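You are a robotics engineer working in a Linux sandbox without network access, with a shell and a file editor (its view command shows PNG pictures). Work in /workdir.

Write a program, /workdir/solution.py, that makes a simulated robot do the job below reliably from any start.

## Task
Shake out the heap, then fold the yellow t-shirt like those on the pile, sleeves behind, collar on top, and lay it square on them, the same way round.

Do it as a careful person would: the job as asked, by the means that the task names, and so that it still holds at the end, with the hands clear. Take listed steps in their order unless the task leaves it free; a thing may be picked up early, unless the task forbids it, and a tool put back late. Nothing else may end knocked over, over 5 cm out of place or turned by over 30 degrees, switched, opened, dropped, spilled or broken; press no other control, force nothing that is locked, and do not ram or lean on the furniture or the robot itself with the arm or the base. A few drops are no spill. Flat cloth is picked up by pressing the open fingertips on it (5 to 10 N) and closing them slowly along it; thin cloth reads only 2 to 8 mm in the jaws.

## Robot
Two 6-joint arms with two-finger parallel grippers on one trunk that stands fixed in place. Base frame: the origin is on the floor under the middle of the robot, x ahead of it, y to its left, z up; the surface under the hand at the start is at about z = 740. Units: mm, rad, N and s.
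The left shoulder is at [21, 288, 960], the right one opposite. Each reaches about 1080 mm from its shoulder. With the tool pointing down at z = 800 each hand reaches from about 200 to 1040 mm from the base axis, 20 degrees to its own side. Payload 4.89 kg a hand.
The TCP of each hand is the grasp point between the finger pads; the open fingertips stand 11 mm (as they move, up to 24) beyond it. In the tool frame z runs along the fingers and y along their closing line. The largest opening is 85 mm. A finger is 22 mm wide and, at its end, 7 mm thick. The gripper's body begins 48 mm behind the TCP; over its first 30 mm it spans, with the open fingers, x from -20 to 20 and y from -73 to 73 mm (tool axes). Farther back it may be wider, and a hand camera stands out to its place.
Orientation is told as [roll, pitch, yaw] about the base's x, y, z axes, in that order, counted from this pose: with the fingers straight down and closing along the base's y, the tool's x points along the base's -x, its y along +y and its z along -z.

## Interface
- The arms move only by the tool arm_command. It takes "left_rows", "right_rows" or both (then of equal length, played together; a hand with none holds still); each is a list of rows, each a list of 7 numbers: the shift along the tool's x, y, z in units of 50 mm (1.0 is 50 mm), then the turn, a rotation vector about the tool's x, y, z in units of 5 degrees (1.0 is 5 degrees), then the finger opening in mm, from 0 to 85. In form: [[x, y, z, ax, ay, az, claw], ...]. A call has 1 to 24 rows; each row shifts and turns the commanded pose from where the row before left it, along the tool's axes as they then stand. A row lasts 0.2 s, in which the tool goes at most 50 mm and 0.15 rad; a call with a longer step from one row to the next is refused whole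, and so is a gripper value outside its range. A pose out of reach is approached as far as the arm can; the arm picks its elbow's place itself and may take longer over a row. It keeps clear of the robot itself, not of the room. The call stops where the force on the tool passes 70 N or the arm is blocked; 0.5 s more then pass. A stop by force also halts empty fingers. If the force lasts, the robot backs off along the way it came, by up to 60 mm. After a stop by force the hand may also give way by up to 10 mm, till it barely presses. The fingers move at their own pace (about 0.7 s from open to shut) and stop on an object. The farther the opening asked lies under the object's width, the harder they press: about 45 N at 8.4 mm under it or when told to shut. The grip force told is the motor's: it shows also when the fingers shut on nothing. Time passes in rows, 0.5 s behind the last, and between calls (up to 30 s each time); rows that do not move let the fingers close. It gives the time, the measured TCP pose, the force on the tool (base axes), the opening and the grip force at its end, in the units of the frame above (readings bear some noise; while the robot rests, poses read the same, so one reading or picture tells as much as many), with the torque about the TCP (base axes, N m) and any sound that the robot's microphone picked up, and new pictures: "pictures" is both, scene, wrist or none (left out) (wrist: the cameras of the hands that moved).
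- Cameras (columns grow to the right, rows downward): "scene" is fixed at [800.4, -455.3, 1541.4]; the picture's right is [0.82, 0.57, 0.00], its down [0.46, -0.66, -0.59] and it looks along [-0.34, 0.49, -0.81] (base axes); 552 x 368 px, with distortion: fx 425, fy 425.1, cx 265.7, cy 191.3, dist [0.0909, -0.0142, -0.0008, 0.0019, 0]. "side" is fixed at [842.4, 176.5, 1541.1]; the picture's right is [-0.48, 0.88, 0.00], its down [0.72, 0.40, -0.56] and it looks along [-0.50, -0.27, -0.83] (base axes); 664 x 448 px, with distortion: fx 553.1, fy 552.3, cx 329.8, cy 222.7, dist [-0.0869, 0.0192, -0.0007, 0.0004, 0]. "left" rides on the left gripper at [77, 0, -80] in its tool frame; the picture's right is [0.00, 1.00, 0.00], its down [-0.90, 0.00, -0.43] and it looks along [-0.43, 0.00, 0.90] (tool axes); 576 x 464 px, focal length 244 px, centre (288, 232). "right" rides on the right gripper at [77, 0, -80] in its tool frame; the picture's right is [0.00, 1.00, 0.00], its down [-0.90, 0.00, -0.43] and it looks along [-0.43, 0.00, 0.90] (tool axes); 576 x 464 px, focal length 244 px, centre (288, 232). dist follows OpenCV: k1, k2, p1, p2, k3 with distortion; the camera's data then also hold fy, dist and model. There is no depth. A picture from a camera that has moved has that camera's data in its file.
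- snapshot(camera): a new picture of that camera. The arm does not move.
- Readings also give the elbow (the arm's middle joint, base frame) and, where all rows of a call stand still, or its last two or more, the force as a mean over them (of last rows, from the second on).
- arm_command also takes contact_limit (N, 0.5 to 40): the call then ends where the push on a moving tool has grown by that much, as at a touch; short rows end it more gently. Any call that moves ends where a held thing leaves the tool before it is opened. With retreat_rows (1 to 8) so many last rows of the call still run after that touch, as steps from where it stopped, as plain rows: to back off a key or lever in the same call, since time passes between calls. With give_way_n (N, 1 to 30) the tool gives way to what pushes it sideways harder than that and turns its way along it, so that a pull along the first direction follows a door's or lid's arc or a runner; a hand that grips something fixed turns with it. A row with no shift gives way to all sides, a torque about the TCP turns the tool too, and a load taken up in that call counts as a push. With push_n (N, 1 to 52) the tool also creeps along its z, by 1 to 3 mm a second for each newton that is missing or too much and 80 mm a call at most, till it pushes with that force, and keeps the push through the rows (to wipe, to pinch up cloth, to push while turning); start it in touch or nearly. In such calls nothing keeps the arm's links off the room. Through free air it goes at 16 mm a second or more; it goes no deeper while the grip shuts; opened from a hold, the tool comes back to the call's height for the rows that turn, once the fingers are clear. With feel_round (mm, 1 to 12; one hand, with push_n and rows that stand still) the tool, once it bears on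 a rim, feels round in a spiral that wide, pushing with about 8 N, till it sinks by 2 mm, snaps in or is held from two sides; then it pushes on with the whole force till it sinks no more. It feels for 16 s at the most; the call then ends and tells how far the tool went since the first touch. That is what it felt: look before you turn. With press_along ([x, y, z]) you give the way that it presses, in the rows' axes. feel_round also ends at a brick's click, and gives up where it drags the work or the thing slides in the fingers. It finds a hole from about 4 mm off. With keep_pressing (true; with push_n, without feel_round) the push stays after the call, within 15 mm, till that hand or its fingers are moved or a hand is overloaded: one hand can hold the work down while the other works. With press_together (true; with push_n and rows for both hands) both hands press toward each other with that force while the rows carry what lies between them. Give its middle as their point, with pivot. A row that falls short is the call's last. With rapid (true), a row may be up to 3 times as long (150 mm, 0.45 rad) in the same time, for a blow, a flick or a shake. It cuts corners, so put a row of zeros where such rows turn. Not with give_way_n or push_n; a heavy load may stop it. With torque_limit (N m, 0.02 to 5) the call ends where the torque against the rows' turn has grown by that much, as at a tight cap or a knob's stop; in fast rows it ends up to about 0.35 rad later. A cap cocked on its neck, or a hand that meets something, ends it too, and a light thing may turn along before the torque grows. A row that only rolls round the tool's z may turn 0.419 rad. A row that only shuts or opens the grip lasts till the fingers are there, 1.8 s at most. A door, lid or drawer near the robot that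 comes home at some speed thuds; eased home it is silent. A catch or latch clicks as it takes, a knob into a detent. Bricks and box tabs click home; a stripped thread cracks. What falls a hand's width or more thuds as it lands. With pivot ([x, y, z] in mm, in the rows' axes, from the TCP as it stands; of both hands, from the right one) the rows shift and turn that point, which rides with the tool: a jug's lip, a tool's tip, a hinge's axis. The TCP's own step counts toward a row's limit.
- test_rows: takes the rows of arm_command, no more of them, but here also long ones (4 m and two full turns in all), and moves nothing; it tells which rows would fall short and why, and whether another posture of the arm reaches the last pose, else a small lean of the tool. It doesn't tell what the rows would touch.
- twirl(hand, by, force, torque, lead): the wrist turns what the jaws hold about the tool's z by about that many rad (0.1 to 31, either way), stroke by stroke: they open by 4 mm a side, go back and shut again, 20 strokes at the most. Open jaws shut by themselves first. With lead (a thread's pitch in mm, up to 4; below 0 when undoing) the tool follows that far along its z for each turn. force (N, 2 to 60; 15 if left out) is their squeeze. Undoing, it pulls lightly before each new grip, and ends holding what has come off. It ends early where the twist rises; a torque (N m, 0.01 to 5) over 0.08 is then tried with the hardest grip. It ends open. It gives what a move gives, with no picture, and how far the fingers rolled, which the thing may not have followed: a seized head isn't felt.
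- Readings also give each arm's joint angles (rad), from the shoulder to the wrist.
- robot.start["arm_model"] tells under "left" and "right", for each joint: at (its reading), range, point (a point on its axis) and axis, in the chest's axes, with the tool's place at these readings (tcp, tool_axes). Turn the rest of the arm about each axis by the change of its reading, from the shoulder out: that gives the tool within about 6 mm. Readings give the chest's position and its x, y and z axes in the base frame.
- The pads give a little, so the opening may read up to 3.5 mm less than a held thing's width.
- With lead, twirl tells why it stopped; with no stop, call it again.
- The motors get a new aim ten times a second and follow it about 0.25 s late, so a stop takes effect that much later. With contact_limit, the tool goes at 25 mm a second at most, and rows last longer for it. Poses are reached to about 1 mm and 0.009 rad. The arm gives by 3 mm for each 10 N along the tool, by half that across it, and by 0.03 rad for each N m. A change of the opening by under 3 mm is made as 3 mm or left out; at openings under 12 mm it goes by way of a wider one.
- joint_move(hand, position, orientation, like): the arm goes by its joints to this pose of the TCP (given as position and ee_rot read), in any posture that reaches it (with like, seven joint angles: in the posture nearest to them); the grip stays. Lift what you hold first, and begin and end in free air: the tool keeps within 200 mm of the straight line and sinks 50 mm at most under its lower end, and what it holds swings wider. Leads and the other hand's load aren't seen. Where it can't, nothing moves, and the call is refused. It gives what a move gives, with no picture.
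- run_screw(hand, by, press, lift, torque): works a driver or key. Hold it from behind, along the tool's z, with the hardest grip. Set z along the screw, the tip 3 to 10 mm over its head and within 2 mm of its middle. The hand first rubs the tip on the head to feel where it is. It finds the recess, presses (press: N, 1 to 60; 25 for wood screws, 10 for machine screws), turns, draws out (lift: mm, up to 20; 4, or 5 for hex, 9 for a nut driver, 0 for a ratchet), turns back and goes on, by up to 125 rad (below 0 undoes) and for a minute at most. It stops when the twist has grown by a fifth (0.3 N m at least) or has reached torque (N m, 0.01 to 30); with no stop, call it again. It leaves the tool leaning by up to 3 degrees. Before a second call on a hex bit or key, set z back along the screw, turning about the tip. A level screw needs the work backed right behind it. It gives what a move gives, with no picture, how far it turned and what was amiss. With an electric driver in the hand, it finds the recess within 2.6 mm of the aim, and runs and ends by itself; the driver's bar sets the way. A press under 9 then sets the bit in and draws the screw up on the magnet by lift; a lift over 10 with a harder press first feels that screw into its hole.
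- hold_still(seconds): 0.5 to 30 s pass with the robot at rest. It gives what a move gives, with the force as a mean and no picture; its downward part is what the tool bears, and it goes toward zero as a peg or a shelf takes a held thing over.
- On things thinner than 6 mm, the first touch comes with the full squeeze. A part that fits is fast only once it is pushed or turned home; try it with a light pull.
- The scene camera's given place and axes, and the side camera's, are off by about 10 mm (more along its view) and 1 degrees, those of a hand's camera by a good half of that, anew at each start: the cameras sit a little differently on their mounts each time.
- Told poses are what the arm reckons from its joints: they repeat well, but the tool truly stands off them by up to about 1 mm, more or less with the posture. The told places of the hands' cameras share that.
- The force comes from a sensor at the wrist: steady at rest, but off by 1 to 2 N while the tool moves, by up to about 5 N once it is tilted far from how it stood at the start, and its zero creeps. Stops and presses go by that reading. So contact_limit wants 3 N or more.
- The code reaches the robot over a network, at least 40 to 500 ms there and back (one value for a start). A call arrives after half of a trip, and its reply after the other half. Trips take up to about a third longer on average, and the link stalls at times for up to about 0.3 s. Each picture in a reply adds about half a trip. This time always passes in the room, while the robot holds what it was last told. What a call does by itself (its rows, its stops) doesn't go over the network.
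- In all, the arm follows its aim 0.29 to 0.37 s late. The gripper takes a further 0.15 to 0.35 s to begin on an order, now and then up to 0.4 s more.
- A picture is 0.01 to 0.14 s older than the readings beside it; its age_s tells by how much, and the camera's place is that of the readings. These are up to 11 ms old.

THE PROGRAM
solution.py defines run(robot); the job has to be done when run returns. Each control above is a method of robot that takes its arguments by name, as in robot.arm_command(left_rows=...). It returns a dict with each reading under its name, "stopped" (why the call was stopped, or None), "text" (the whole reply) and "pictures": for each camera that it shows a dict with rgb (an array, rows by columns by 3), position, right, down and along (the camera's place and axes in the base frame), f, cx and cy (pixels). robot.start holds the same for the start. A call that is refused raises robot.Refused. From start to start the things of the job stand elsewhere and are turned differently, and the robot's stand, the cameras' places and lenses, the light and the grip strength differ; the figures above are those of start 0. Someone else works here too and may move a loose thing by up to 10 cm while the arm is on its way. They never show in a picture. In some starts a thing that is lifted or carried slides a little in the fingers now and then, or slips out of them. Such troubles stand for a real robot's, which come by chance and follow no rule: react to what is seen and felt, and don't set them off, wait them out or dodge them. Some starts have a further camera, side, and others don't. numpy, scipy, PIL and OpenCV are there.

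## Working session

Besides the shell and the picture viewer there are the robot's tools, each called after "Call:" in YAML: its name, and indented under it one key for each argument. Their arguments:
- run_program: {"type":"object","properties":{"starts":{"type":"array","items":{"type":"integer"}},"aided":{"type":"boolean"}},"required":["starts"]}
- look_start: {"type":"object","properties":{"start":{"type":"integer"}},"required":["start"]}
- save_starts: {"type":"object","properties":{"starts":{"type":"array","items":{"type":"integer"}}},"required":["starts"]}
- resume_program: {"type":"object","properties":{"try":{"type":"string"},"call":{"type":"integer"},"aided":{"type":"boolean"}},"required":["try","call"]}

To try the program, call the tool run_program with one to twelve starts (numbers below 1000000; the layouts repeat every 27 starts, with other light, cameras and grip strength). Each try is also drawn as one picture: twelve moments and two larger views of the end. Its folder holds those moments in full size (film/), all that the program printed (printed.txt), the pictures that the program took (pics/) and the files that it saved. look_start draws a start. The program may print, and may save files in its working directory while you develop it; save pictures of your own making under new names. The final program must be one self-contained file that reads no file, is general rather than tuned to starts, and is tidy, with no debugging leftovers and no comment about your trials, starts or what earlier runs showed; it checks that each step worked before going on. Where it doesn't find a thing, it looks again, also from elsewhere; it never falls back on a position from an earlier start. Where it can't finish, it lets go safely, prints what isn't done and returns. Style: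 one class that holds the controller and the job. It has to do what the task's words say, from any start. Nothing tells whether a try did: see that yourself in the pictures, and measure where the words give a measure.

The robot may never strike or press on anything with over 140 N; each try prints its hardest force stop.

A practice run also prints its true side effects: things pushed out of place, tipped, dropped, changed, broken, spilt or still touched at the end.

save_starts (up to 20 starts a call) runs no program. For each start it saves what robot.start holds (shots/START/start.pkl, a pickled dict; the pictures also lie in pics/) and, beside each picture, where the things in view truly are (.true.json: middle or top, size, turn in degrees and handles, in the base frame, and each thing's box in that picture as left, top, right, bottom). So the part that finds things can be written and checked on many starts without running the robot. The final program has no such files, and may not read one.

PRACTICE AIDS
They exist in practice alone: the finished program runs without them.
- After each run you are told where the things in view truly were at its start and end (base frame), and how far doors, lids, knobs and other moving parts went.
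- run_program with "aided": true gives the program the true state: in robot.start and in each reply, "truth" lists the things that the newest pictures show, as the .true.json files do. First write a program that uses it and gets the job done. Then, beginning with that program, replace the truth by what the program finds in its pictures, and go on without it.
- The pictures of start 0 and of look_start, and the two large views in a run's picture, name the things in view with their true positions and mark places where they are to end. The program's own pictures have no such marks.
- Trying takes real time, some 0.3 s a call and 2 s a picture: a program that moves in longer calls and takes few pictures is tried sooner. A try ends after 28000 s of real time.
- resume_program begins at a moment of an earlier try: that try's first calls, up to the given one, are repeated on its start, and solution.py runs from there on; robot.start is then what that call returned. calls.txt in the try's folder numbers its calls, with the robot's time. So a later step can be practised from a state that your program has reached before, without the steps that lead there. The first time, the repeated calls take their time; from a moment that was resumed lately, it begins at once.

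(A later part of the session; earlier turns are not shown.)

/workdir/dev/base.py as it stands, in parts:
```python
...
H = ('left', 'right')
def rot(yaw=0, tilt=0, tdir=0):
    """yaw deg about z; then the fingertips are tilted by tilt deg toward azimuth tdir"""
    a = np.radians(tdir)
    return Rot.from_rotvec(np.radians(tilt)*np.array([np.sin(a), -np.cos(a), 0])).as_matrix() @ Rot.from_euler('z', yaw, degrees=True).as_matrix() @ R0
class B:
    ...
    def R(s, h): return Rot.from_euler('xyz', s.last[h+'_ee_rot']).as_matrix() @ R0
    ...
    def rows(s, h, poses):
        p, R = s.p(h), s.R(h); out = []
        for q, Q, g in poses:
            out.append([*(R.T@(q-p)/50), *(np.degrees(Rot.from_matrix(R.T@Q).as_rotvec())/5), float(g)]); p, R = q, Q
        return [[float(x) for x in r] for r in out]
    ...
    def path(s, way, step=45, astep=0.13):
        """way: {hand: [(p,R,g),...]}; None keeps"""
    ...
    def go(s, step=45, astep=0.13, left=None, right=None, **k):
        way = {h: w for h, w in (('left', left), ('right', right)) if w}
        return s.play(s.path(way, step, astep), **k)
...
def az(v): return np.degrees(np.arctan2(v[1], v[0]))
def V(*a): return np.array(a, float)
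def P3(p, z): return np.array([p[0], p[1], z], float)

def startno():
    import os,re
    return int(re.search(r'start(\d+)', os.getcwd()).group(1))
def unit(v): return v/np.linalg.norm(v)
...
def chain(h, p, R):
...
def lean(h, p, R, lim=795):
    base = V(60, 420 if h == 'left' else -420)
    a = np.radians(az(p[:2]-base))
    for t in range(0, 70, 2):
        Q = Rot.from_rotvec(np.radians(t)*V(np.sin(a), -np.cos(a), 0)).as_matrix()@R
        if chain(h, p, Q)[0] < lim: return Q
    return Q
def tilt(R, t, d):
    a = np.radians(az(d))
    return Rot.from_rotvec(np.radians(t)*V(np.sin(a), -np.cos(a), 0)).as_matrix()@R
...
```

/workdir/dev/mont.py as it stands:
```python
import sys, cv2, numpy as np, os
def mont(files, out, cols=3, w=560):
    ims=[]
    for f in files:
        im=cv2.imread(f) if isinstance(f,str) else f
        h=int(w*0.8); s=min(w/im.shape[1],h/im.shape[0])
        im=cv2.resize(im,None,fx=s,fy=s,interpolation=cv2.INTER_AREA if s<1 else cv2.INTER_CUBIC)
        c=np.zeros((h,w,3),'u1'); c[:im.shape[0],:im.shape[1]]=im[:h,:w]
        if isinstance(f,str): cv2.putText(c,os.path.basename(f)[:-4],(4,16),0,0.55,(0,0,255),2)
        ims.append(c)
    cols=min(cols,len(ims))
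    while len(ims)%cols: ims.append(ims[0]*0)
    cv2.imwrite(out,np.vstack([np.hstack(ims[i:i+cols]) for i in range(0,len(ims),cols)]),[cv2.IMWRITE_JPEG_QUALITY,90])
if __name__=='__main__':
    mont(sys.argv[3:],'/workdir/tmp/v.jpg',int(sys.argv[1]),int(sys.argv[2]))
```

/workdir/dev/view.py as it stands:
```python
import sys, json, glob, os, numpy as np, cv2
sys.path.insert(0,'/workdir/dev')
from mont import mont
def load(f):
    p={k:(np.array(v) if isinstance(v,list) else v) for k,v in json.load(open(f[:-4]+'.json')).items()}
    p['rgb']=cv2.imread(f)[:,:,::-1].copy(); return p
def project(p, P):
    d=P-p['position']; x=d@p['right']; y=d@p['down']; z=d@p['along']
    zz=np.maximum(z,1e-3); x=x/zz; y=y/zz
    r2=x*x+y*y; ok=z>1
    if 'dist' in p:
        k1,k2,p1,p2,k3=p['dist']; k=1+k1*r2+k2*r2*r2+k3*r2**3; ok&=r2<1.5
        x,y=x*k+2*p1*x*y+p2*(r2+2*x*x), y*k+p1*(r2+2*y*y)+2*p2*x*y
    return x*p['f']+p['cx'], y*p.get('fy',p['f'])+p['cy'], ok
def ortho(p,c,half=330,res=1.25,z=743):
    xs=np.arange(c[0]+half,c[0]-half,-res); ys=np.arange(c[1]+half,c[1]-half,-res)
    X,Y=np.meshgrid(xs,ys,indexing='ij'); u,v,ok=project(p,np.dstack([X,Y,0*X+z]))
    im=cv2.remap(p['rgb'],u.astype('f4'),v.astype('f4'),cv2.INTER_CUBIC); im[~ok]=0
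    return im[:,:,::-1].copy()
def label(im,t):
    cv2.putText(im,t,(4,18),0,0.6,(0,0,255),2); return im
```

```bash
cd /workdir; grep -v '^    T' runs/007_start0/log.txt | cut -c1-220
```

```text
#1 t=2.6 real=14.4 l [642.9, 42.7, 768.0] g=40.4 F=[0.1, 0.7, 0.6] r [678.2, -146.3, 768.6] g=40.0 F=[0.2, 0.2, 1.5] 
#2 t=9.2 real=150.4 l [643.2, 43.0, 766.3] g=4.0 F=[-0.1, -1.0, 7.0] r [679.0, -145.9, 768.8] g=5.6 F=[-0.1, 0.2, 7.1] 
#3 t=12.1 real=75.8 l [699.3, -0.9, 1126.3] g=4.0 F=[0.3, 0.2, -0.5] r [699.1, -340.3, 1126.8] g=5.6 F=[-0.5, 0.3, -0.4] 
#4 t=14.7 real=49.0 l [699.2, 30.3, 1125.8] g=4.0 F=[-0.1, -2.8, -0.1] r [698.9, -371.6, 1126.4] g=5.6 F=[-0.7, 2.3, -0.5] stopped in row 9 (right hand): the force on the tool changed by as much as was asked; the command
#5 t=17.8 real=60.8 l [401.0, 33.3, 773.4] g=4.0 F=[0.4, -3.4, 0.3] r [399.7, -371.9, 772.3] g=5.6 F=[0.8, 3.2, 3.5] 
#6 t=20.1 real=46.2 l [400.6, 33.7, 772.9] g=40.0 F=[0.3, 0.0, 0.2] r [399.8, -372.1, 772.5] g=40.4 F=[-0.1, -0.2, 0.4] 
#7 t=23.1 real=27.1 l [527.7, -150.3, 1120.1] g=84.8 F=[0.0, -0.2, 0.1] r [530.8, -479.9, 1119.6] g=85.2 F=[-0.7, 0.7, -0.7] 
#8 t=27.3 real=11.5 l [633.9, -75.7, 767.6] g=36.0 F=[0.1, -0.3, 0.3] r [652.5, -351.9, 769.3] g=36.4 F=[0.2, 1.2, 0.8] 
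#9 t=33.8 real=125.7 l [634.0, -76.6, 766.1] g=7.2 F=[-1.3, 0.8, 8.3] r [652.2, -352.1, 766.2] g=2.4 F=[-0.7, -0.2, 5.3] 
#10 t=37.5 real=60.0 l [699.7, -22.4, 1226.5] g=4.0 F=[1.1, 1.0, -0.1] r [699.4, -299.7, 1227.5] g=2.4 F=[0.2, 0.3, 0.0] 
#11 t=39.8 real=29.4 l [768.9, -22.0, 1219.3] g=4.0 F=[1.0, 1.1, -0.1] r [769.9, -300.0, 1227.1] g=2.4 F=[-0.5, -0.4, -0.7] 
    ['left hand out of reach, approached as far as the arm can: row 4 (row 4: joint 3 at its end (1 is at the shoulder); short by 8.0 mm and 0.0 rad)']
#12 t=44.0 real=63.3 l [403.9, -21.2, 857.6] g=4.0 F=[1.2, 2.0, 0.3] r [413.6, -297.9, 865.8] g=2.4 F=[1.6, -1.7, 1.3] 
    ["right hand out of reach, approached as far as the arm can: row 15 (row 15: the arm would meet the robot's body; short by 12.0 mm and 0.017 rad)"]
#13 t=45.5 real=20.0 l [404.1, -21.5, 858.4] g=22.0 F=[0.8, 2.2, 0.5] r [413.8, -297.9, 866.0] g=22.4 F=[1.5, -1.9, 1.3] 
#14 t=46.7 real=12.4 l [393.1, -21.6, 862.0] g=22.0 F=[1.1, 1.9, 0.2] r [413.8, -297.9, 866.0] g=22.4 F=[1.3, -2.0, 1.3] 
    ["right hand out of reach, approached as far as the arm can: row 1 (row 1: the arm would meet the robot's body; short by 12.0 mm and 0.0 rad)"]
#15 t=50.6 real=6.4 l [489.2, -149.9, 1120.7] g=85.2 F=[-0.7, -0.5, -0.5] r [488.5, -481.0, 1120.2] g=85.2 F=[0.1, 0.8, -0.6] 
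#16 t=54.7 real=13.3 l [645.8, -7.3, 769.2] g=35.6 F=[0.2, 0.7, 1.6] r [449.4, -21.0, 768.9] g=36.4 F=[-0.4, 0.1, 0.6] 
#17 t=61.2 real=135.0 l [646.7, -7.0, 768.8] g=4.8 F=[-0.3, 1.0, 6.4] r [450.0, -20.8, 767.0] g=4.4 F=[0.6, 0.2, 5.5] 
#18 t=64.8 real=136.6 l [701.7, -146.4, 830.1] g=4.4 F=[-7.5, 0.2, -0.3] r [431.0, -110.9, 801.8] g=2.0 F=[5.0, -1.2, -0.3] 
    ['left hand out of reach, approached as far as the arm can: row 10 (row 10: joint 3 at its end (1 is at the shoulder); short by 13.0 mm and 0.017 rad)']
#19 t=67.1 real=62.1 l [701.7, -146.5, 829.9] g=22.4 F=[-1.1, -1.2, -0.2] r [430.8, -110.9, 801.6] g=22.0 F=[-0.6, -0.9, -1.2] 
#20 t=68.2 real=13.7 l [702.0, -148.7, 832.0] g=22.4 F=[-1.3, -1.0, -0.2] r [430.1, -121.8, 804.6] g=22.0 F=[-0.7, -0.3, -1.0] 
    ['left hand out of reach, approached as far as the arm can: row 1 (row 1: joint 3 at its end (1 is at the shoulder); short by 8.0 mm and 0.0 rad)']
#21 t=69.5 real=13.8 l [700.6, -147.8, 851.1] g=22.4 F=[-0.7, -0.5, -0.2] r [429.7, -122.4, 844.6] g=22.0 F=[-0.2, -0.6, -1.7] 
    ['left hand out of reach, approached as far as the arm can: row 1 (row 1: joint 3 at its end (1 is at the shoulder); short by 20.0 mm and 0.0 rad)']
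#22 t=71.5 real=10.9 l [607.4, -175.7, 851.8] g=36.4 F=[29.3, -7.3, -1.8] r [476.6, -174.4, 846.8] g=36.0 F=[-30.7, 5.6, 1.8] 
    ['left hand out of reach, approached as far as the arm can: row 3 (row 3: the arm would meet the other arm; short by 22.0 mm and 0.017 rad)', 'right hand out of reach, approached as far as the arm can: row 3 (row 3: 
#23 t=73.8 real=3.7 l [607.8, -173.3, 842.0] g=0.0 F=[28.4, -7.6, -1.7] r [476.4, -172.1, 837.1] g=0.0 F=[-29.4, 5.8, 1.0] 
#24 t=74.7 real=2.6 l [607.3, -173.5, 843.8] g=0.0 F=[0.1, -1.0, 0.2] r [477.4, -172.6, 837.1] g=0.0 F=[-0.8, -1.0, -1.0] stopped in row 1 (left hand): the arm was blocked (hand on the other arm); the commanded pose is n
    ['left hand out of reach, approached as far as the arm can: row 1 (row 1: the arm would meet the other arm; short by 20.0 mm and 0.017 rad)', 'right hand out of reach, approached as far as the arm can: row 1 (row 1: 
#25 t=76.2 real=1.9 l [607.6, -173.8, 842.2] g=22.0 F=[-1.2, -0.7, 0.0] r [476.5, -172.2, 837.2] g=22.0 F=[-0.2, -1.0, -0.5] 
    ['stops so far: 1']
#26 t=78.2 real=2.3 l [605.9, -137.8, 892.6] g=22.0 F=[-1.2, -1.1, -0.3] r [474.7, -137.6, 887.1] g=22.0 F=[-0.7, -1.1, -1.2] 
    ['stops so far: 1']
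#27 t=81.4 real=4.9 l [489.7, -150.8, 1118.9] g=85.2 F=[-0.1, -0.5, -0.6] r [489.9, -480.2, 1119.1] g=84.8 F=[-0.5, 0.7, -0.7] 
    ['stops so far: 1']
#28 t=85.8 real=8.8 l [362.5, -88.7, 768.3] g=40.4 F=[0.7, 0.3, 0.2] r [372.1, -220.1, 767.6] g=40.4 F=[-0.3, -0.1, -0.4] 
    ['stops so far: 1']
#29 t=92.4 real=68.1 l [362.5, -89.2, 765.3] g=0.0 F=[0.1, 1.2, 5.7] r [372.6, -220.0, 767.4] g=3.6 F=[-1.6, -0.8, 5.1] 
    ['stops so far: 1']
#30 t=97.4 real=63.2 l [731.1, -59.0, 780.0] g=0.0 F=[-1.1, -0.9, 0.0] r [740.0, -201.4, 778.4] g=3.6 F=[-2.3, 1.3, -1.4] 
    ['stops so far: 1']
#31 t=98.9 real=19.0 l [730.9, -59.4, 780.0] g=22.0 F=[-1.1, -0.8, 0.1] r [739.9, -201.4, 778.6] g=21.6 F=[-2.2, 1.4, -1.5] 
    ['stops so far: 1']
#32 t=100.5 real=17.3 l [753.8, -56.7, 794.5] g=22.0 F=[-0.8, -0.5, -0.1] r [765.8, -199.3, 800.6] g=21.6 F=[-2.0, 1.6, -2.2] 
    ['left hand out of reach, approached as far as the arm can: row 3 (row 3: joint 3 at its end (1 is at the shoulder); short by 8.0 mm and 0.0 rad)', 'stops so far: 1']
#33 t=101.6 real=6.2 l [752.3, -55.6, 824.6] g=22.0 F=[-0.9, -0.3, -0.3] r [765.8, -199.1, 840.1] g=21.6 F=[-2.4, 1.6, -1.8] 
    ['left hand out of reach, approached as far as the arm can: row 1 (row 1: joint 3 at its end (1 is at the shoulder); short by 10.0 mm and 0.0 rad)', 'stops so far: 1']
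corners [[566.0, -292.0, 752.0], [663.0, -326.0, 750.0], [752.0, -97.0, 746.0], [528.0, -103.0, 757.0]] e 182.7410240092721
#34 t=105.4 real=4.8 l [559.5, 249.5, 1100.5] g=84.8 F=[0.7, 0.2, -0.1] 
    ['stops so far: 1']
#35 t=107.8 real=8.4 r [562.1, -210.1, 765.8] g=60.8 F=[-0.4, -1.0, 3.9] 
    ['stops so far: 1']
#36 t=114.3 real=102.0 r [563.0, -210.0, 770.7] g=7.2 F=[0.7, 0.4, 7.4] 
    ['stops so far: 1']
#37 t=118.0 real=31.1 r [689.5, -198.8, 1036.7] g=6.4 F=[0.1, -0.3, -1.3] 
    ['stops so far: 1']
#38 t=123.9 real=40.7 r [520.9, -487.2, 1060.8] g=5.6 F=[-0.1, -0.1, -0.5] 
    ['stops so far: 1']
#39 t=125.6 real=13.3 r [507.6, -544.4, 1060.4] g=5.6 F=[-0.5, 0.1, -0.6] 
    ['stops so far: 1']
#40 snap side real=4.0
#41 t=129.2 real=28.2 r [382.2, -510.5, 911.3] g=5.6 F=[1.8, -1.9, 1.2] 
    ["right hand out of reach, approached as far as the arm can: row 10 (row 10: the arm would meet the robot's body; short by 22.0 mm and 0.07 rad)", 'stops so far: 1']
#42 t=130.9 real=13.9 r [382.2, -510.5, 911.3] g=34.8 F=[1.9, -1.6, 1.2] 
    ['stops so far: 1']
#43 t=132.1 real=7.3 r [380.7, -510.2, 912.3] g=34.8 F=[1.7, -0.8, 1.0] 
    ["right hand out of reach, approached as far as the arm can: row 1 (row 1: the arm would meet the robot's body; short by 10.0 mm and 0.0 rad)", 'stops so far: 1']
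#44 t=136.6 real=4.9 r [421.8, -515.8, 999.8] g=85.2 F=[-0.9, 0.4, -0.9] 
    ['stops so far: 1']
#45 snap side real=1.7
```

```bash
cd /workdir
for s in 0 27 54 81 108 135 162 189 216 243 270 297; do echo == $s; grep -E "^#|reach" runs/007_start$s/log.txt | grep -B1 -E "body|other arm" | grep -v '^--' | cut -c1-170 | sed 's/out of reach, approached as far as the arm can//; s/real=[0-9.]*//' | head -4; done
python3 - <<'E'
import sys; sys.path.insert(0,'dev')
from view import *
ims=[]
for s in (27,54,216,243,297,270):
    r=f'runs/007_start{s}'
    fs=sorted(glob.glob(r+'/pics/*_left.png'))
    for f in fs[3:7]: ims.append(label(ortho(load(f),(540,-150),280),str(s)))
mont(ims,'tmp/v.jpg',8,250)
E
```

```text
== 0
#12 t=44.0  l [403.9, -21.2, 857.6] g=4.0 F=[1.2, 2.0, 0.3] r [413.6, -297.9, 865.8] g=2.4 F=[1.6, -1.7, 1.3] 
    ["right hand : row 15 (row 15: the arm would meet the robot's body; short by 12.0 mm and 0.017 rad)"]
#14 t=46.7  l [393.1, -21.6, 862.0] g=22.0 F=[1.1, 1.9, 0.2] r [413.8, -297.9, 866.0] g=22.4 F=[1.3, -2.0, 1.3] 
    ["right hand : row 1 (row 1: the arm would meet the robot's body; short by 12.0 mm and 0.0 rad)"]
== 27
#12 t=36.9  l [405.1, -24.1, 857.4] g=4.0 F=[-1.9, 0.0, 0.8] r [412.8, -297.0, 865.5] g=2.9 F=[1.6, -0.4, 0.2] 
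    ["right hand : row 15 (row 15: the arm would meet the robot's body; short by 10.0 mm and 0.017 rad)"]
#14 t=39.2  l [393.7, -24.1, 861.7] g=22.0 F=[-2.1, 0.3, 0.9] r [412.6, -297.0, 865.5] g=21.7 F=[1.9, -1.0, 0.0] 
    ["right hand : row 1 (row 1: the arm would meet the robot's body; short by 12.0 mm and 0.0 rad)"]
== 54
#12 t=39.2  l [399.6, -21.2, 862.8] g=3.1 F=[0.5, -1.2, -0.7] r [407.6, -299.7, 870.8] g=1.9 F=[0.3, -0.3, -0.5] 
    ["right hand : row 14 (row 14: the arm would meet the robot's body; short by 13.0 mm and 0.017 rad)"]
#14 t=41.9  l [388.3, -21.7, 866.6] g=22.3 F=[0.7, -0.5, -1.3] r [407.7, -299.7, 870.9] g=22.1 F=[0.3, -0.3, -0.7] 
    ["right hand : row 1 (row 1: the arm would meet the robot's body; short by 12.0 mm and 0.0 rad)"]
== 81
#14 t=41.7  l [288.9, -22.0, 780.1] g=21.8 F=[0.5, 0.5, -0.1] r [300.9, -296.5, 778.6] g=22.4 F=[-0.1, -0.4, 0.4] 
    ["right hand : row 1 (row 1: the arm would meet the robot's body; short by 12.0 mm and 0.0 rad)"]
#22 t=62.2  l [502.0, -230.5, 827.8] g=36.4 F=[16.7, -2.2, -3.6] r [380.7, -208.6, 828.5] g=36.4 F=[-18.2, 1.8, 3.7] 
    ['left hand : row 3 (row 3: the arm would meet the other arm; short by 11.0 mm and 0.017 rad)', 'right hand out of reach
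== 108
#12 t=42.5  l [299.4, -24.0, 776.6] g=4.1 F=[1.0, -0.2, -0.3] r [302.7, -297.6, 777.1] g=2.7 F=[0.1, -0.4, -0.2] 
    ["right hand : row 20 (row 20: the arm would meet the robot's body; short by 3.0 mm and 0.0 rad)"]
#14 t=44.9  l [288.5, -23.5, 780.5] g=22.1 F=[0.5, 0.2, 0.2] r [303.1, -297.8, 777.3] g=22.1 F=[0.0, -0.2, -0.2] 
    ["right hand : row 1 (row 1: the arm would meet the robot's body; short by 12.0 mm and 0.0 rad)"]
== 135
#12 t=37.0  l [297.8, -19.7, 777.4] g=2.0 F=[-0.3, -0.1, 0.3] r [303.3, -299.9, 778.5] g=1.6 F=[0.2, -0.1, -0.4] 
    ["right hand : row 20 (row 20: the arm would meet the robot's body; short by 4.0 mm and 0.0 rad)"]
#14 t=39.2  l [287.0, -20.3, 782.1] g=22.0 F=[-0.4, -0.2, 0.1] r [303.4, -299.8, 778.2] g=21.6 F=[0.3, 0.2, -0.5] 
    ["right hand : row 1 (row 1: the arm would meet the robot's body; short by 12.0 mm and 0.0 rad)"]
== 162
#12 t=39.5  l [424.7, -22.5, 878.9] g=3.6 F=[1.0, 0.7, 1.1] r [441.1, -299.5, 893.6] g=2.4 F=[-0.7, 2.0, 0.6] 
    ["right hand : row 14 (row 14: the arm would meet the robot's body; short by 20.0 mm and 0.035 rad)"]
#14 t=42.1  l [413.9, -21.4, 882.9] g=22.4 F=[1.8, 0.8, 0.3] r [441.3, -299.6, 893.5] g=22.4 F=[-0.5, 1.6, 0.7] 
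    ["right hand : row 1 (row 1: the arm would meet the robot's body; short by 12.0 mm and 0.0 rad)"]
== 189
#12 t=38.6  l [425.7, -23.8, 878.1] g=4.0 F=[-0.7, 0.3, 0.0] r [439.2, -294.7, 893.0] g=2.4 F=[-4.1, 0.0, -0.9] 
    ["right hand : row 14 (row 14: the arm would meet the robot's body; short by 19.0 mm and 0.035 rad)"]
#14 t=41.0  l [414.6, -22.9, 882.0] g=22.0 F=[-1.2, 0.9, 0.0] r [439.2, -294.7, 893.0] g=21.6 F=[-3.8, -0.3, -0.9] 
    ["right hand : row 1 (row 1: the arm would meet the robot's body; short by 12.0 mm and 0.0 rad)"]
== 216
#12 t=39.5  l [424.6, -24.1, 880.4] g=4.1 F=[-1.8, 1.3, -1.7] r [439.4, -296.3, 894.5] g=1.5 F=[-1.0, -2.0, -1.1] 
    ["right hand : row 14 (row 14: the arm would meet the robot's body; short by 20.0 mm and 0.035 rad)"]
#14 t=41.9  l [412.9, -23.7, 883.8] g=21.9 F=[-1.1, 1.3, -1.1] r [439.4, -296.2, 894.4] g=21.6 F=[-1.0, -1.7, -1.0] 
    ["right hand : row 1 (row 1: the arm would meet the robot's body; short by 12.0 mm and 0.0 rad)"]
== 243
#12 t=36.4  l [361.3, -24.0, 812.4] g=2.9 F=[1.4, -1.5, 0.0] r [376.5, -298.4, 828.1] g=2.6 F=[0.3, -0.8, -1.1] 
    ["right hand : row 17 (row 17: the arm would meet the robot's body; short by 21.0 mm and 0.017 rad)"]
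#14 t=38.4  l [351.1, -24.6, 816.1] g=22.1 F=[1.4, -1.1, -0.4] r [375.2, -298.3, 829.5] g=22.4 F=[-0.1, -0.8, -0.8] 
    ["right hand : row 1 (row 1: the arm would meet the robot's body; short by 10.0 mm and 0.0 rad)"]
== 270
#12 t=37.1  l [363.4, -26.9, 811.9] g=4.5 F=[0.5, 0.0, 0.4] r [376.1, -295.5, 826.9] g=2.1 F=[0.0, -0.8, 0.1] 
    ["right hand : row 17 (row 17: the arm would meet the robot's body; short by 20.0 mm and 0.017 rad)"]
#14 t=40.0  l [352.4, -27.1, 816.2] g=22.4 F=[0.5, -0.2, 0.0] r [374.8, -295.3, 827.0] g=22.0 F=[0.0, -0.5, 0.5] 
    ["right hand : row 1 (row 1: the arm would meet the robot's body; short by 10.0 mm and 0.0 rad)"]
== 297
#12 t=35.8  l [362.6, -23.2, 812.8] g=2.8 F=[-0.5, -0.2, 0.8] r [373.8, -295.1, 826.8] g=2.1 F=[0.3, 1.5, 0.1] 
    ["right hand : row 17 (row 17: the arm would meet the robot's body; short by 19.0 mm and 0.017 rad)"]
#14 t=38.1  l [351.8, -22.7, 817.1] g=21.7 F=[-0.5, 0.4, 0.3] r [373.7, -295.1, 826.9] g=22.0 F=[0.0, 1.9, 0.0] 
    ["right hand : row 1 (row 1: the arm would meet the robot's body; short by 12.0 mm and 0.0 rad)"]
```

View /workdir/tmp/v.jpg

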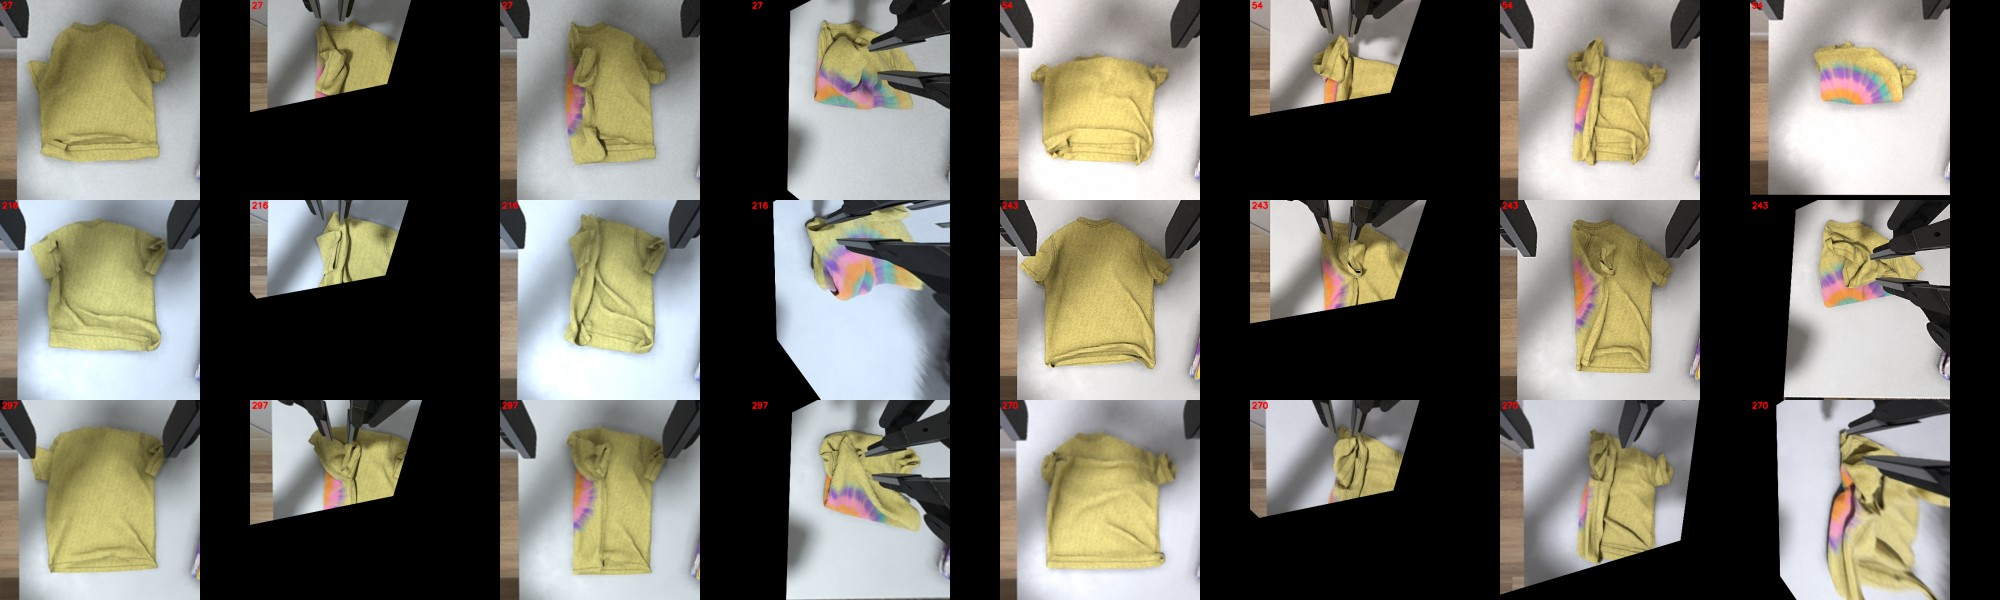

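```bash
cd /workdir; cat > dev/e5.py <<'E'
def run(robot):
    b = B(robot); k = startno()//27; rng = np.random.default_rng(k); out = []
    b.go(left=[([560,330,1000], rot(0))], right=[([560,-330,1000], rot(0))])
    def rnd(t): return tilt(rot(rng.uniform(-110,110)), rng.uniform(0,t), rng.normal(size=2))
    t0 = time.time()
    while time.time()-t0 < 150:
        if k < 2:
            h = H[k]; sg = 1-2*k
            P = {h: (V(rng.uniform(200,480), sg*rng.uniform(-100,700), rng.choice([770,770,850,1000,1200])), rnd(40), 30)}
        else:
            c = V(rng.uniform(400,700), rng.uniform(-250,300), rng.choice([780,780,1000])); a = np.radians(rng.uniform(-100,100)+90); d = rng.uniform(90,330)/2*V(np.cos(a), np.sin(a), 0)
            P = {'left': (c+d, rnd(20), 30), 'right': (c-d, rnd(20), 30)}
        try: r = robot.test_rows(**{h+'_rows': b.rows(h, [P[h]]) for h in P})
        except robot.Refused as e: r = {'text': 'refused '+str(e)}
        out.append((P, r))
    pickle.dump(out, open('data.pkl', 'wb'))
E
cat dev/base.py dev/e5.py > solution.py
```

```text
(no output)
```

Call:
run_program:
  starts: [4,31,58,85]

```text
start 4: the program ran to its end; ended at 82 s after 312 calls; force stops 0; side effects: none; picture: runs/008_start4/film.png
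truly, at the start (base frame, mm): yellow tie-dyed t-shirt middle [709.0, 17.0, 774.0], its own corners (two of the hem, then the upper outer ends) [[762.0, 77.0, 742.0], [718.0, 20.0, 741.0], [607.0, 55.0, 741.0], [801.0, -2.0, 741.0]], the middle of its top edge [629.0, -25.0, 748.0], 20% lying open
truly, at the end (base frame, mm): yellow tie-dyed t-shirt middle [709.0, 17.0, 774.0], its own corners (two of the hem, then the upper outer ends) [[762.0, 77.0, 742.0], [718.0, 20.0, 741.0], [607.0, 55.0, 741.0], [801.0, -2.0, 741.0]], the middle of its top edge [629.0, -25.0, 748.0], 20% lying open

start 31: the program ran to its end; ended at 73 s after 377 calls; force stops 0; side effects: none; picture: runs/008_start31/film.png
truly, at the start (base frame, mm): yellow tie-dyed t-shirt middle [709.0, 17.0, 774.0], its own corners (two of the hem, then the upper outer ends) [[762.0, 77.0, 742.0], [718.0, 20.0, 741.0], [607.0, 55.0, 741.0], [801.0, -2.0, 741.0]], the middle of its top edge [629.0, -25.0, 748.0], 20% lying open
truly, at the end (base frame, mm): yellow tie-dyed t-shirt middle [709.0, 17.0, 774.0], its own corners (two of the hem, then the upper outer ends) [[762.0, 77.0, 742.0], [718.0, 20.0, 741.0], [607.0, 55.0, 741.0], [801.0, -2.0, 741.0]], the middle of its top edge [629.0, -25.0, 748.0], 20% lying open

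start 58: the program ran to its end; ended at 60 s after 304 calls; force stops 0; side effects: none; picture: runs/008_start58/film.png
truly, at the start (base frame, mm): yellow tie-dyed t-shirt middle [709.0, 17.0, 774.0], its own corners (two of the hem, then the upper outer ends) [[762.0, 77.0, 742.0], [718.0, 20.0, 741.0], [607.0, 55.0, 741.0], [801.0, -2.0, 741.0]], the middle of its top edge [629.0, -25.0, 748.0], 20% lying open
truly, at the end (base frame, mm): yellow tie-dyed t-shirt middle [709.0, 17.0, 774.0], its own corners (two of the hem, then the upper outer ends) [[762.0, 77.0, 742.0], [718.0, 20.0, 741.0], [607.0, 55.0, 741.0], [801.0, -2.0, 741.0]], the middle of its top edge [629.0, -25.0, 748.0], 20% lying open

start 85: the program ran to its end; ended at 78 s after 219 calls; force stops 0; side effects: none; picture: runs/008_start85/film.png
truly, at the start (base frame, mm): yellow tie-dyed t-shirt middle [709.0, 17.0, 774.0], its own corners (two of the hem, then the upper outer ends) [[762.0, 77.0, 742.0], [718.0, 20.0, 741.0], [607.0, 55.0, 741.0], [801.0, -2.0, 741.0]], the middle of its top edge [629.0, -25.0, 748.0], 20% lying open
truly, at the end (base frame, mm): yellow tie-dyed t-shirt middle [709.0, 17.0, 774.0], its own corners (two of the hem, then the upper outer ends) [[762.0, 77.0, 742.0], [718.0, 20.0, 741.0], [607.0, 55.0, 741.0], [801.0, -2.0, 741.0]], the middle of its top edge [629.0, -25.0, 748.0], 20% lying open
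```

```bash
cd /workdir; python3 - <<'E'
import pickle,glob,re,collections
for f in sorted(glob.glob('runs/008_*/data.pkl')):
    d=pickle.load(open(f,'rb')); print(f,len(d))
    c=collections.Counter(re.sub(r'[-\d.]+','N',r['text'])[:260] for P,r in d)
    for k,v in c.most_common(4): print('  ',v,repr(k))
print(d[0][1])
E
```

```text
runs/008_start31/data.pkl 376
   309 'every row is in reach'
   42 "right hand would fall short: row N (row N: the arm would meet the robot's body; short by N mm and N rad; no clear posture reaches the last pose from here; it does with the tool turned by [N, N, N] rad about the base axes)"
   16 "right hand would fall short: row N (row N: the arm would meet the robot's body; short by N mm and N rad; another posture of the arm reaches the last pose)"
   6 "right hand would fall short: row N (row N: the arm would meet the robot's body; short by N mm and N rad; no clear posture reaches the last pose from here)"
runs/008_start4/data.pkl 311
   264 'every row is in reach'
   26 "left hand would fall short: row N (row N: the arm would meet the robot's body; short by N mm and N rad; no clear posture reaches the last pose from here; it does with the tool turned by [N, N, N] rad about the base axes)"
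   15 "left hand would fall short: row N (row N: the arm would meet the robot's body; short by N mm and N rad; another posture of the arm reaches the last pose)"
   4 'left hand would fall short: row N (row N: joint N at its end (N is at the shoulder); short by N mm and N rad; another posture of the arm reaches the last pose)'
runs/008_start58/data.pkl 303
   254 'every row is in reach'
   20 'left hand would fall short: row N (row N: the arm would meet the other arm; short by N mm and N rad; another posture of the arm reaches the last pose)\nright hand would fall short: row N (row N: the arm would meet the other arm; short by N mm and N rad; another'
   10 'right hand would fall short: row N (row N: the arm would meet the other arm; short by N mm and N rad; another posture of the arm reaches the last pose)'
   7 'right hand would fall short: row N (row N: joint N at its end (N is at the shoulder); short by N mm and N rad; no clear posture reaches the last pose from here; it does with the tool turned by [N, N, N] rad about the base axes)'
runs/008_start85/data.pkl 218
   177 'every row is in reach'
   17 'left hand would fall short: row N (row N: the arm would meet the other arm; short by N mm and N rad; another posture of the arm reaches the last pose)\nright hand would fall short: row N (row N: the arm would meet the other arm; short by N mm and N rad; another'
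   6 'right hand would fall short: row N (row N: the arm would meet the other arm; short by N mm and N rad; another posture of the arm reaches the last pose)'
   5 'left hand would fall short: row N (row N: the arm would meet the other arm; short by N mm and N rad; another posture of the arm reaches the last pose)'
{'stopped': None, 'text': 'every row is in reach', 'every row is in reach': '', 'pictures': {}}
```

```bash
cd /workdir; cat > dev/kin.py <<'E'
import numpy as np
UP=np.array([0,0,1.])
TOOL=np.array([[0,0,-290,46],[0,0,-242,48],[0,0,-190,46],[0,0,-140,44],[0,0,-100,44],[0,35,-60,30],[0,-35,-60,30],[0,0,-25,32],[0,0,8,24],[77,0,-85,28],[-48,0,-100,26]],float)
def skeleton(h,p,R):
    sg=1 if h=='left' else -1
    base=np.array([60,420*sg,960.]); z=R[...,2]; W=p-242*z; d=W-base
    a=np.arctan2(d[:,1],d[:,0])+sg*np.arcsin(np.minimum(134/np.hypot(d[:,0],d[:,1]),1))
    e=np.stack([np.cos(a),np.sin(a),0*a],1); ax=np.cross(UP,e)
    n=np.cross(z,ax); n/=np.linalg.norm(n,axis=1)[:,None]
    w1=W-100*n; r=((w1-base)*e).sum(1); hz=w1[:,2]-960; D=np.hypot(r,hz)
    el=np.arctan2(hz,r)+np.arccos(np.clip((425**2+D*D-392**2)/(2*425*D),-1,1))
    E=base+425*(np.cos(el)[:,None]*e+np.sin(el)[:,None]*UP); o=sg*ax
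    F=w1+127*o; E2=E+7*o
    q7=np.arctan2((R[...,1]*n).sum(1),-(R[...,0]*n).sum(1))
    S=[p+R@t[:3] for t in TOOL]+[w1,w1-45*n,w1+63*o,F,F+35*o]+[F+(E2-F)*t for t in (.2,.4,.6,.8,1)]
    rad=np.r_[TOOL[:,3],48,46,46,50,48,45,45,45,50,60]
    U=[base+138*o+(E-base)*t for t in (0,.2,.4,.6,.8,1)]+[base+0*o,base-100*UP+0*o,base+70*o]
    return dict(D=D,r=r,hz=hz,q7=q7,S=np.stack(S,1),rad=rad,U=np.stack(U,1),urad=np.array([62,55,55,55,55,60,62,70,62]))
def gap(A,ra,B,rb):
    return (np.linalg.norm(A[:,:,None]-B[:,None],axis=-1)-ra[:,None]-rb).min((1,2))
E
python3 - <<'E'
import sys; sys.path.insert(0,'dev')
from kin import *
import pickle,re
for s,h in ((4,'left'),(31,'right')):
    d=pickle.load(open(f'runs/008_start{s}/data.pkl','rb'))
    p=np.array([P[h][0] for P,r in d]); R=np.array([P[h][1] for P,r in d]); k=skeleton(h,p,R)
    g=gap(k['S'][:,:16],k['rad'][:16],k['U'],k['urad']); body=np.array(['body' in r['text'] for P,r in d]); ok=np.array(['every' in r['text'] for P,r in d])
    xm=(k['S'][:,:16,0]-k['rad'][:16])
    low=np.where(k['S'][:,:16,2]-k['rad'][:16]<820,xm,999).min(1)
    print(h,'ok gaps',np.sort(g[ok])[:12].round(),'ok r',np.sort(k['r'][ok])[:10].round())
    o=np.argsort(-g*body)[:12]
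    for i in o: print('  body',g[i].round(),k['r'][i].round(),k['hz'][i].round(),p[i].round(),xm[i].min().round(),low[i].round(), 'other posture' if 'another' in d[i][1]['text'] else '')
    for i in np.where(~ok&~body)[0]: print('  else',k['D'][i].round(),k['q7'][i].round(2),d[i][1]['text'][35:90])
G=[];L=[]
for s in (58,85):
    d=pickle.load(open(f'runs/008_start{s}/data.pkl','rb'))
    ks=[skeleton(h,np.array([P[h][0] for P,r in d]),np.array([P[h][1] for P,r in d])) for h in ('left','right')]
    g=gap(ks[0]['S'],ks[0]['rad'],ks[1]['S'],ks[1]['rad'])
    G+=list(g); L+=[0 if 'every' in r['text'] else 1 if 'other arm' in r['text'] else 2 for P,r in d]
    for i,(P,r) in enumerate(d):
        if 'joint' in r['text']: print('  j',[ (k['D'][i].round(),k['q7'][i].round(2)) for k in ks],re.findall(r'(\w+) hand.*?(joint \d)',r['text']))
G=np.array(G);L=np.array(L)
print('ok',np.sort(G[L==0])[:30].round()); print('hit',np.sort(G[L==1])[::-1][:30].round())
E
```

```text
left ok gaps [46. 46. 48. 51. 51. 54. 59. 66. 66. 66. 67. 68.] ok r [-4. 25. 43. 43. 70. 72. 79. 85. 89. 91.]
  body 251.0 8.0 401.0 [ 238.  593. 1200.] -13.0 999.0 other posture
  body 249.0 -48.0 396.0 [ 328.  514. 1200.] -21.0 999.0 other posture
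  body 222.0 -47.0 491.0 [ 255.  379. 1200.] -23.0 999.0 other posture
  body 204.0 -87.0 480.0 [ 255.  362. 1200.] -55.0 999.0 
  body 199.0 -93.0 429.0 [ 209.  484. 1200.] -46.0 999.0 
  body 195.0 317.0 -33.0 [237. -33. 770.] -5.0 111.0 
  body 193.0 313.0 13.0 [208.  -1. 770.] -1.0 89.0 
  body 99.0 -34.0 256.0 [ 219.  573. 1000.] -5.0 999.0 
  body 75.0 47.0 301.0 [ 211.  469. 1000.] -14.0 999.0 
  body 72.0 27.0 266.0 [ 202.  518. 1000.] -2.0 999.0 
  body 37.0 140.0 51.0 [217. 336. 770.] 71.0 165.0 
  body 33.0 133.0 57.0 [278. 338. 770.] 112.0 222.0 
  else 221.0 3.12 row 1: joint 6 at its end (1 is at the shoulder); short
  else 220.0 0.99 row 1: the arm can't take that pose from this posture; 
  else 225.0 -3.14 row 1: joint 6 at its end (1 is at the shoulder); short
  else 238.0 -2.83 row 1: joint 6 at its end (1 is at the shoulder); short
  else 198.0 -2.91 row 1: joint 6 at its end (1 is at the shoulder); short
right ok gaps [37. 41. 48. 50. 51. 52. 52. 52. 54. 55. 55. 61.] ok r [-49. -19.  -6.  28.  42.  54.  54.  56.  57.  59.]
  body 271.0 444.0 24.0 [241.  47. 770.] 29.0 116.0 
  body 243.0 384.0 44.0 [246. -27. 770.] 62.0 165.0 
  body 242.0 380.0 59.0 [206.  35. 770.] 134.0 163.0 
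  body 199.0 -98.0 455.0 [ 219. -379. 1200.] -68.0 999.0 
  body 130.0 235.0 59.0 [ 202. -100.  770.] 76.0 157.0 
  body 106.0 45.0 213.0 [ 325. -484. 1000.] 27.0 999.0 
  body 103.0 -47.0 250.0 [ 283. -364. 1000.] -39.0 999.0 
  body 101.0 10.0 282.0 [ 221. -315. 1000.] 10.0 999.0 other posture
  body 76.0 2.0 187.0 [ 261. -634. 1000.] -16.0 999.0 other posture
  body 73.0 51.0 291.0 [ 217. -413. 1000.] 35.0 999.0 
  body 59.0 -100.0 262.0 [ 248. -296. 1000.] -71.0 999.0 
  body 51.0 -82.0 287.0 [ 254. -330. 1000.] -34.0 999.0 
  else 338.0 -3.14 (row 1: joint 6 at its end (1 is at the shoulder); shor
  else 550.0 -3.12 (row 1: joint 6 at its end (1 is at the shoulder); shor
  else 720.0 -0.63 (row 1: the arm would meet the other arm; short by 5.0 
  j [(np.float64(420.0), np.float64(1.29)), (np.float64(915.0), np.float64(-0.6))] [('right', 'joint 3')]
  j [(np.float64(363.0), np.float64(0.63)), (np.float64(839.0), np.float64(0.05))] [('right', 'joint 3')]
  j [(np.float64(354.0), np.float64(-2.14)), (np.float64(826.0), np.float64(2.5))] [('right', 'joint 3')]
  j [(np.float64(426.0), np.float64(1.22)), (np.float64(831.0), np.float64(-0.99))] [('right', 'joint 3')]
  j [(np.float64(317.0), np.float64(1.05)), (np.float64(830.0), np.float64(-0.38))] [('right', 'joint 3')]
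  j [(np.float64(570.0), np.float64(-0.66)), (np.float64(824.0), np.float64(0.23))] [('right', 'joint 3')]
  j [(np.float64(824.0), np.float64(-0.71)), (np.float64(424.0), np.float64(-0.57))] [('left', 'joint 3')]
  j [(np.float64(426.0), np.float64(2.08)), (np.float64(917.0), np.float64(1.52))] [('right', 'joint 3')]
  j [(np.float64(354.0), np.float64(-0.8)), (np.float64(834.0), np.float64(-0.01))] [('right', 'joint 3')]
  j [(np.float64(420.0), np.float64(-0.32)), (np.float64(866.0), np.float64(-0.33))] [('right', 'joint 3')]
  j [(np.float64(353.0), np.float64(0.53)), (np.float64(844.0), np.float64(0.05))] [('right', 'joint 3')]
  j [(np.float64(105.0), np.float64(1.43)), (np.float64(840.0), np.float64(2.55))] [('right', 'joint 3')]
  j [(np.float64(428.0), np.float64(1.28)), (np.float64(862.0), np.float64(1.34))] [('right', 'joint 3')]
  j [(np.float64(559.0), np.float64(1.45)), (np.float64(855.0), np.float64(2.17))] [('right', 'joint 3')]
  j [(np.float64(482.0), np.float64(-0.68)), (np.float64(928.0), np.float64(1.51))] [('right', 'joint 3')]
  j [(np.float64(893.0), np.float64(-1.17)), (np.float64(491.0), np.float64(1.99))] [('left', 'joint 3')]
ok [-72. -71. -61. -45. -36. -33. -33. -33. -32. -31. -29. -29. -29. -28.
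 -28. -27. -27. -25. -24. -23. -23. -23. -20. -20. -19. -19. -19. -19.
 -19. -18.]
hit [-13. -16. -16. -18. -19. -20. -21. -21. -23. -25. -26. -26. -27. -29.
 -29. -30. -31. -32. -33. -33. -34. -34. -36. -38. -38. -38. -38. -39.
 -39. -39.]
```

```bash
cd /workdir
cat > dev/e6.py <<'E'
def run(robot):
    b = B(robot); seen = {t['name']: t for t in robot.start['truth']}; views = [(h, robot.start['pictures'][h], b.p(h), b.R(h)) for h in H]
    def shot(**w):
        r = b.go(**{h: [w[h], (None,), (None,), (None,)] for h in w}, pictures='wrist'); seen.update({t['name']: t for t in r['truth']})
        for h in w: views.append((h, r['pictures'][h], b.p(h), b.R(h)))
    mid = (b.p('left')[1]+b.p('right')[1])/2; y = dict(left=min(mid+220, 450), right=mid-220)
    for x, z, yaw, t in ((520,1180,0,0),(560,1180,50,15),(560,1180,-50,15),(600,1020,0,-20)):
        shot(**{h: ([x, y[h], z], rot(yaw, t, yaw)) for h in H})
    for name, z in (('yellow tie-dyed t-shirt', 1000), ('folded blue t-shirt', 980)):
        if name not in seen: continue
        c = V(*seen[name]['centre'][:2]); h = 'left' if c[1] > 0 else 'right'; base = V(60, 420 if h == 'left' else -420); a = az(c-base)
        b.go(**{k: [([480, 420 if k == 'left' else -420, 1100], rot(0))] for k in H})
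        for dy in (-60, 60):
            p = P3(base+unit(c-base)*min(np.linalg.norm(c-base), 800), z); R = lean(h, p, rot(a+dy, -10, a+dy))
            shot(**{h: (p, R)})
    pickle.dump((views, seen), open('data.pkl', 'wb'))
E
cat dev/base.py dev/e6.py > solution.py
```

```text
(no output)
```

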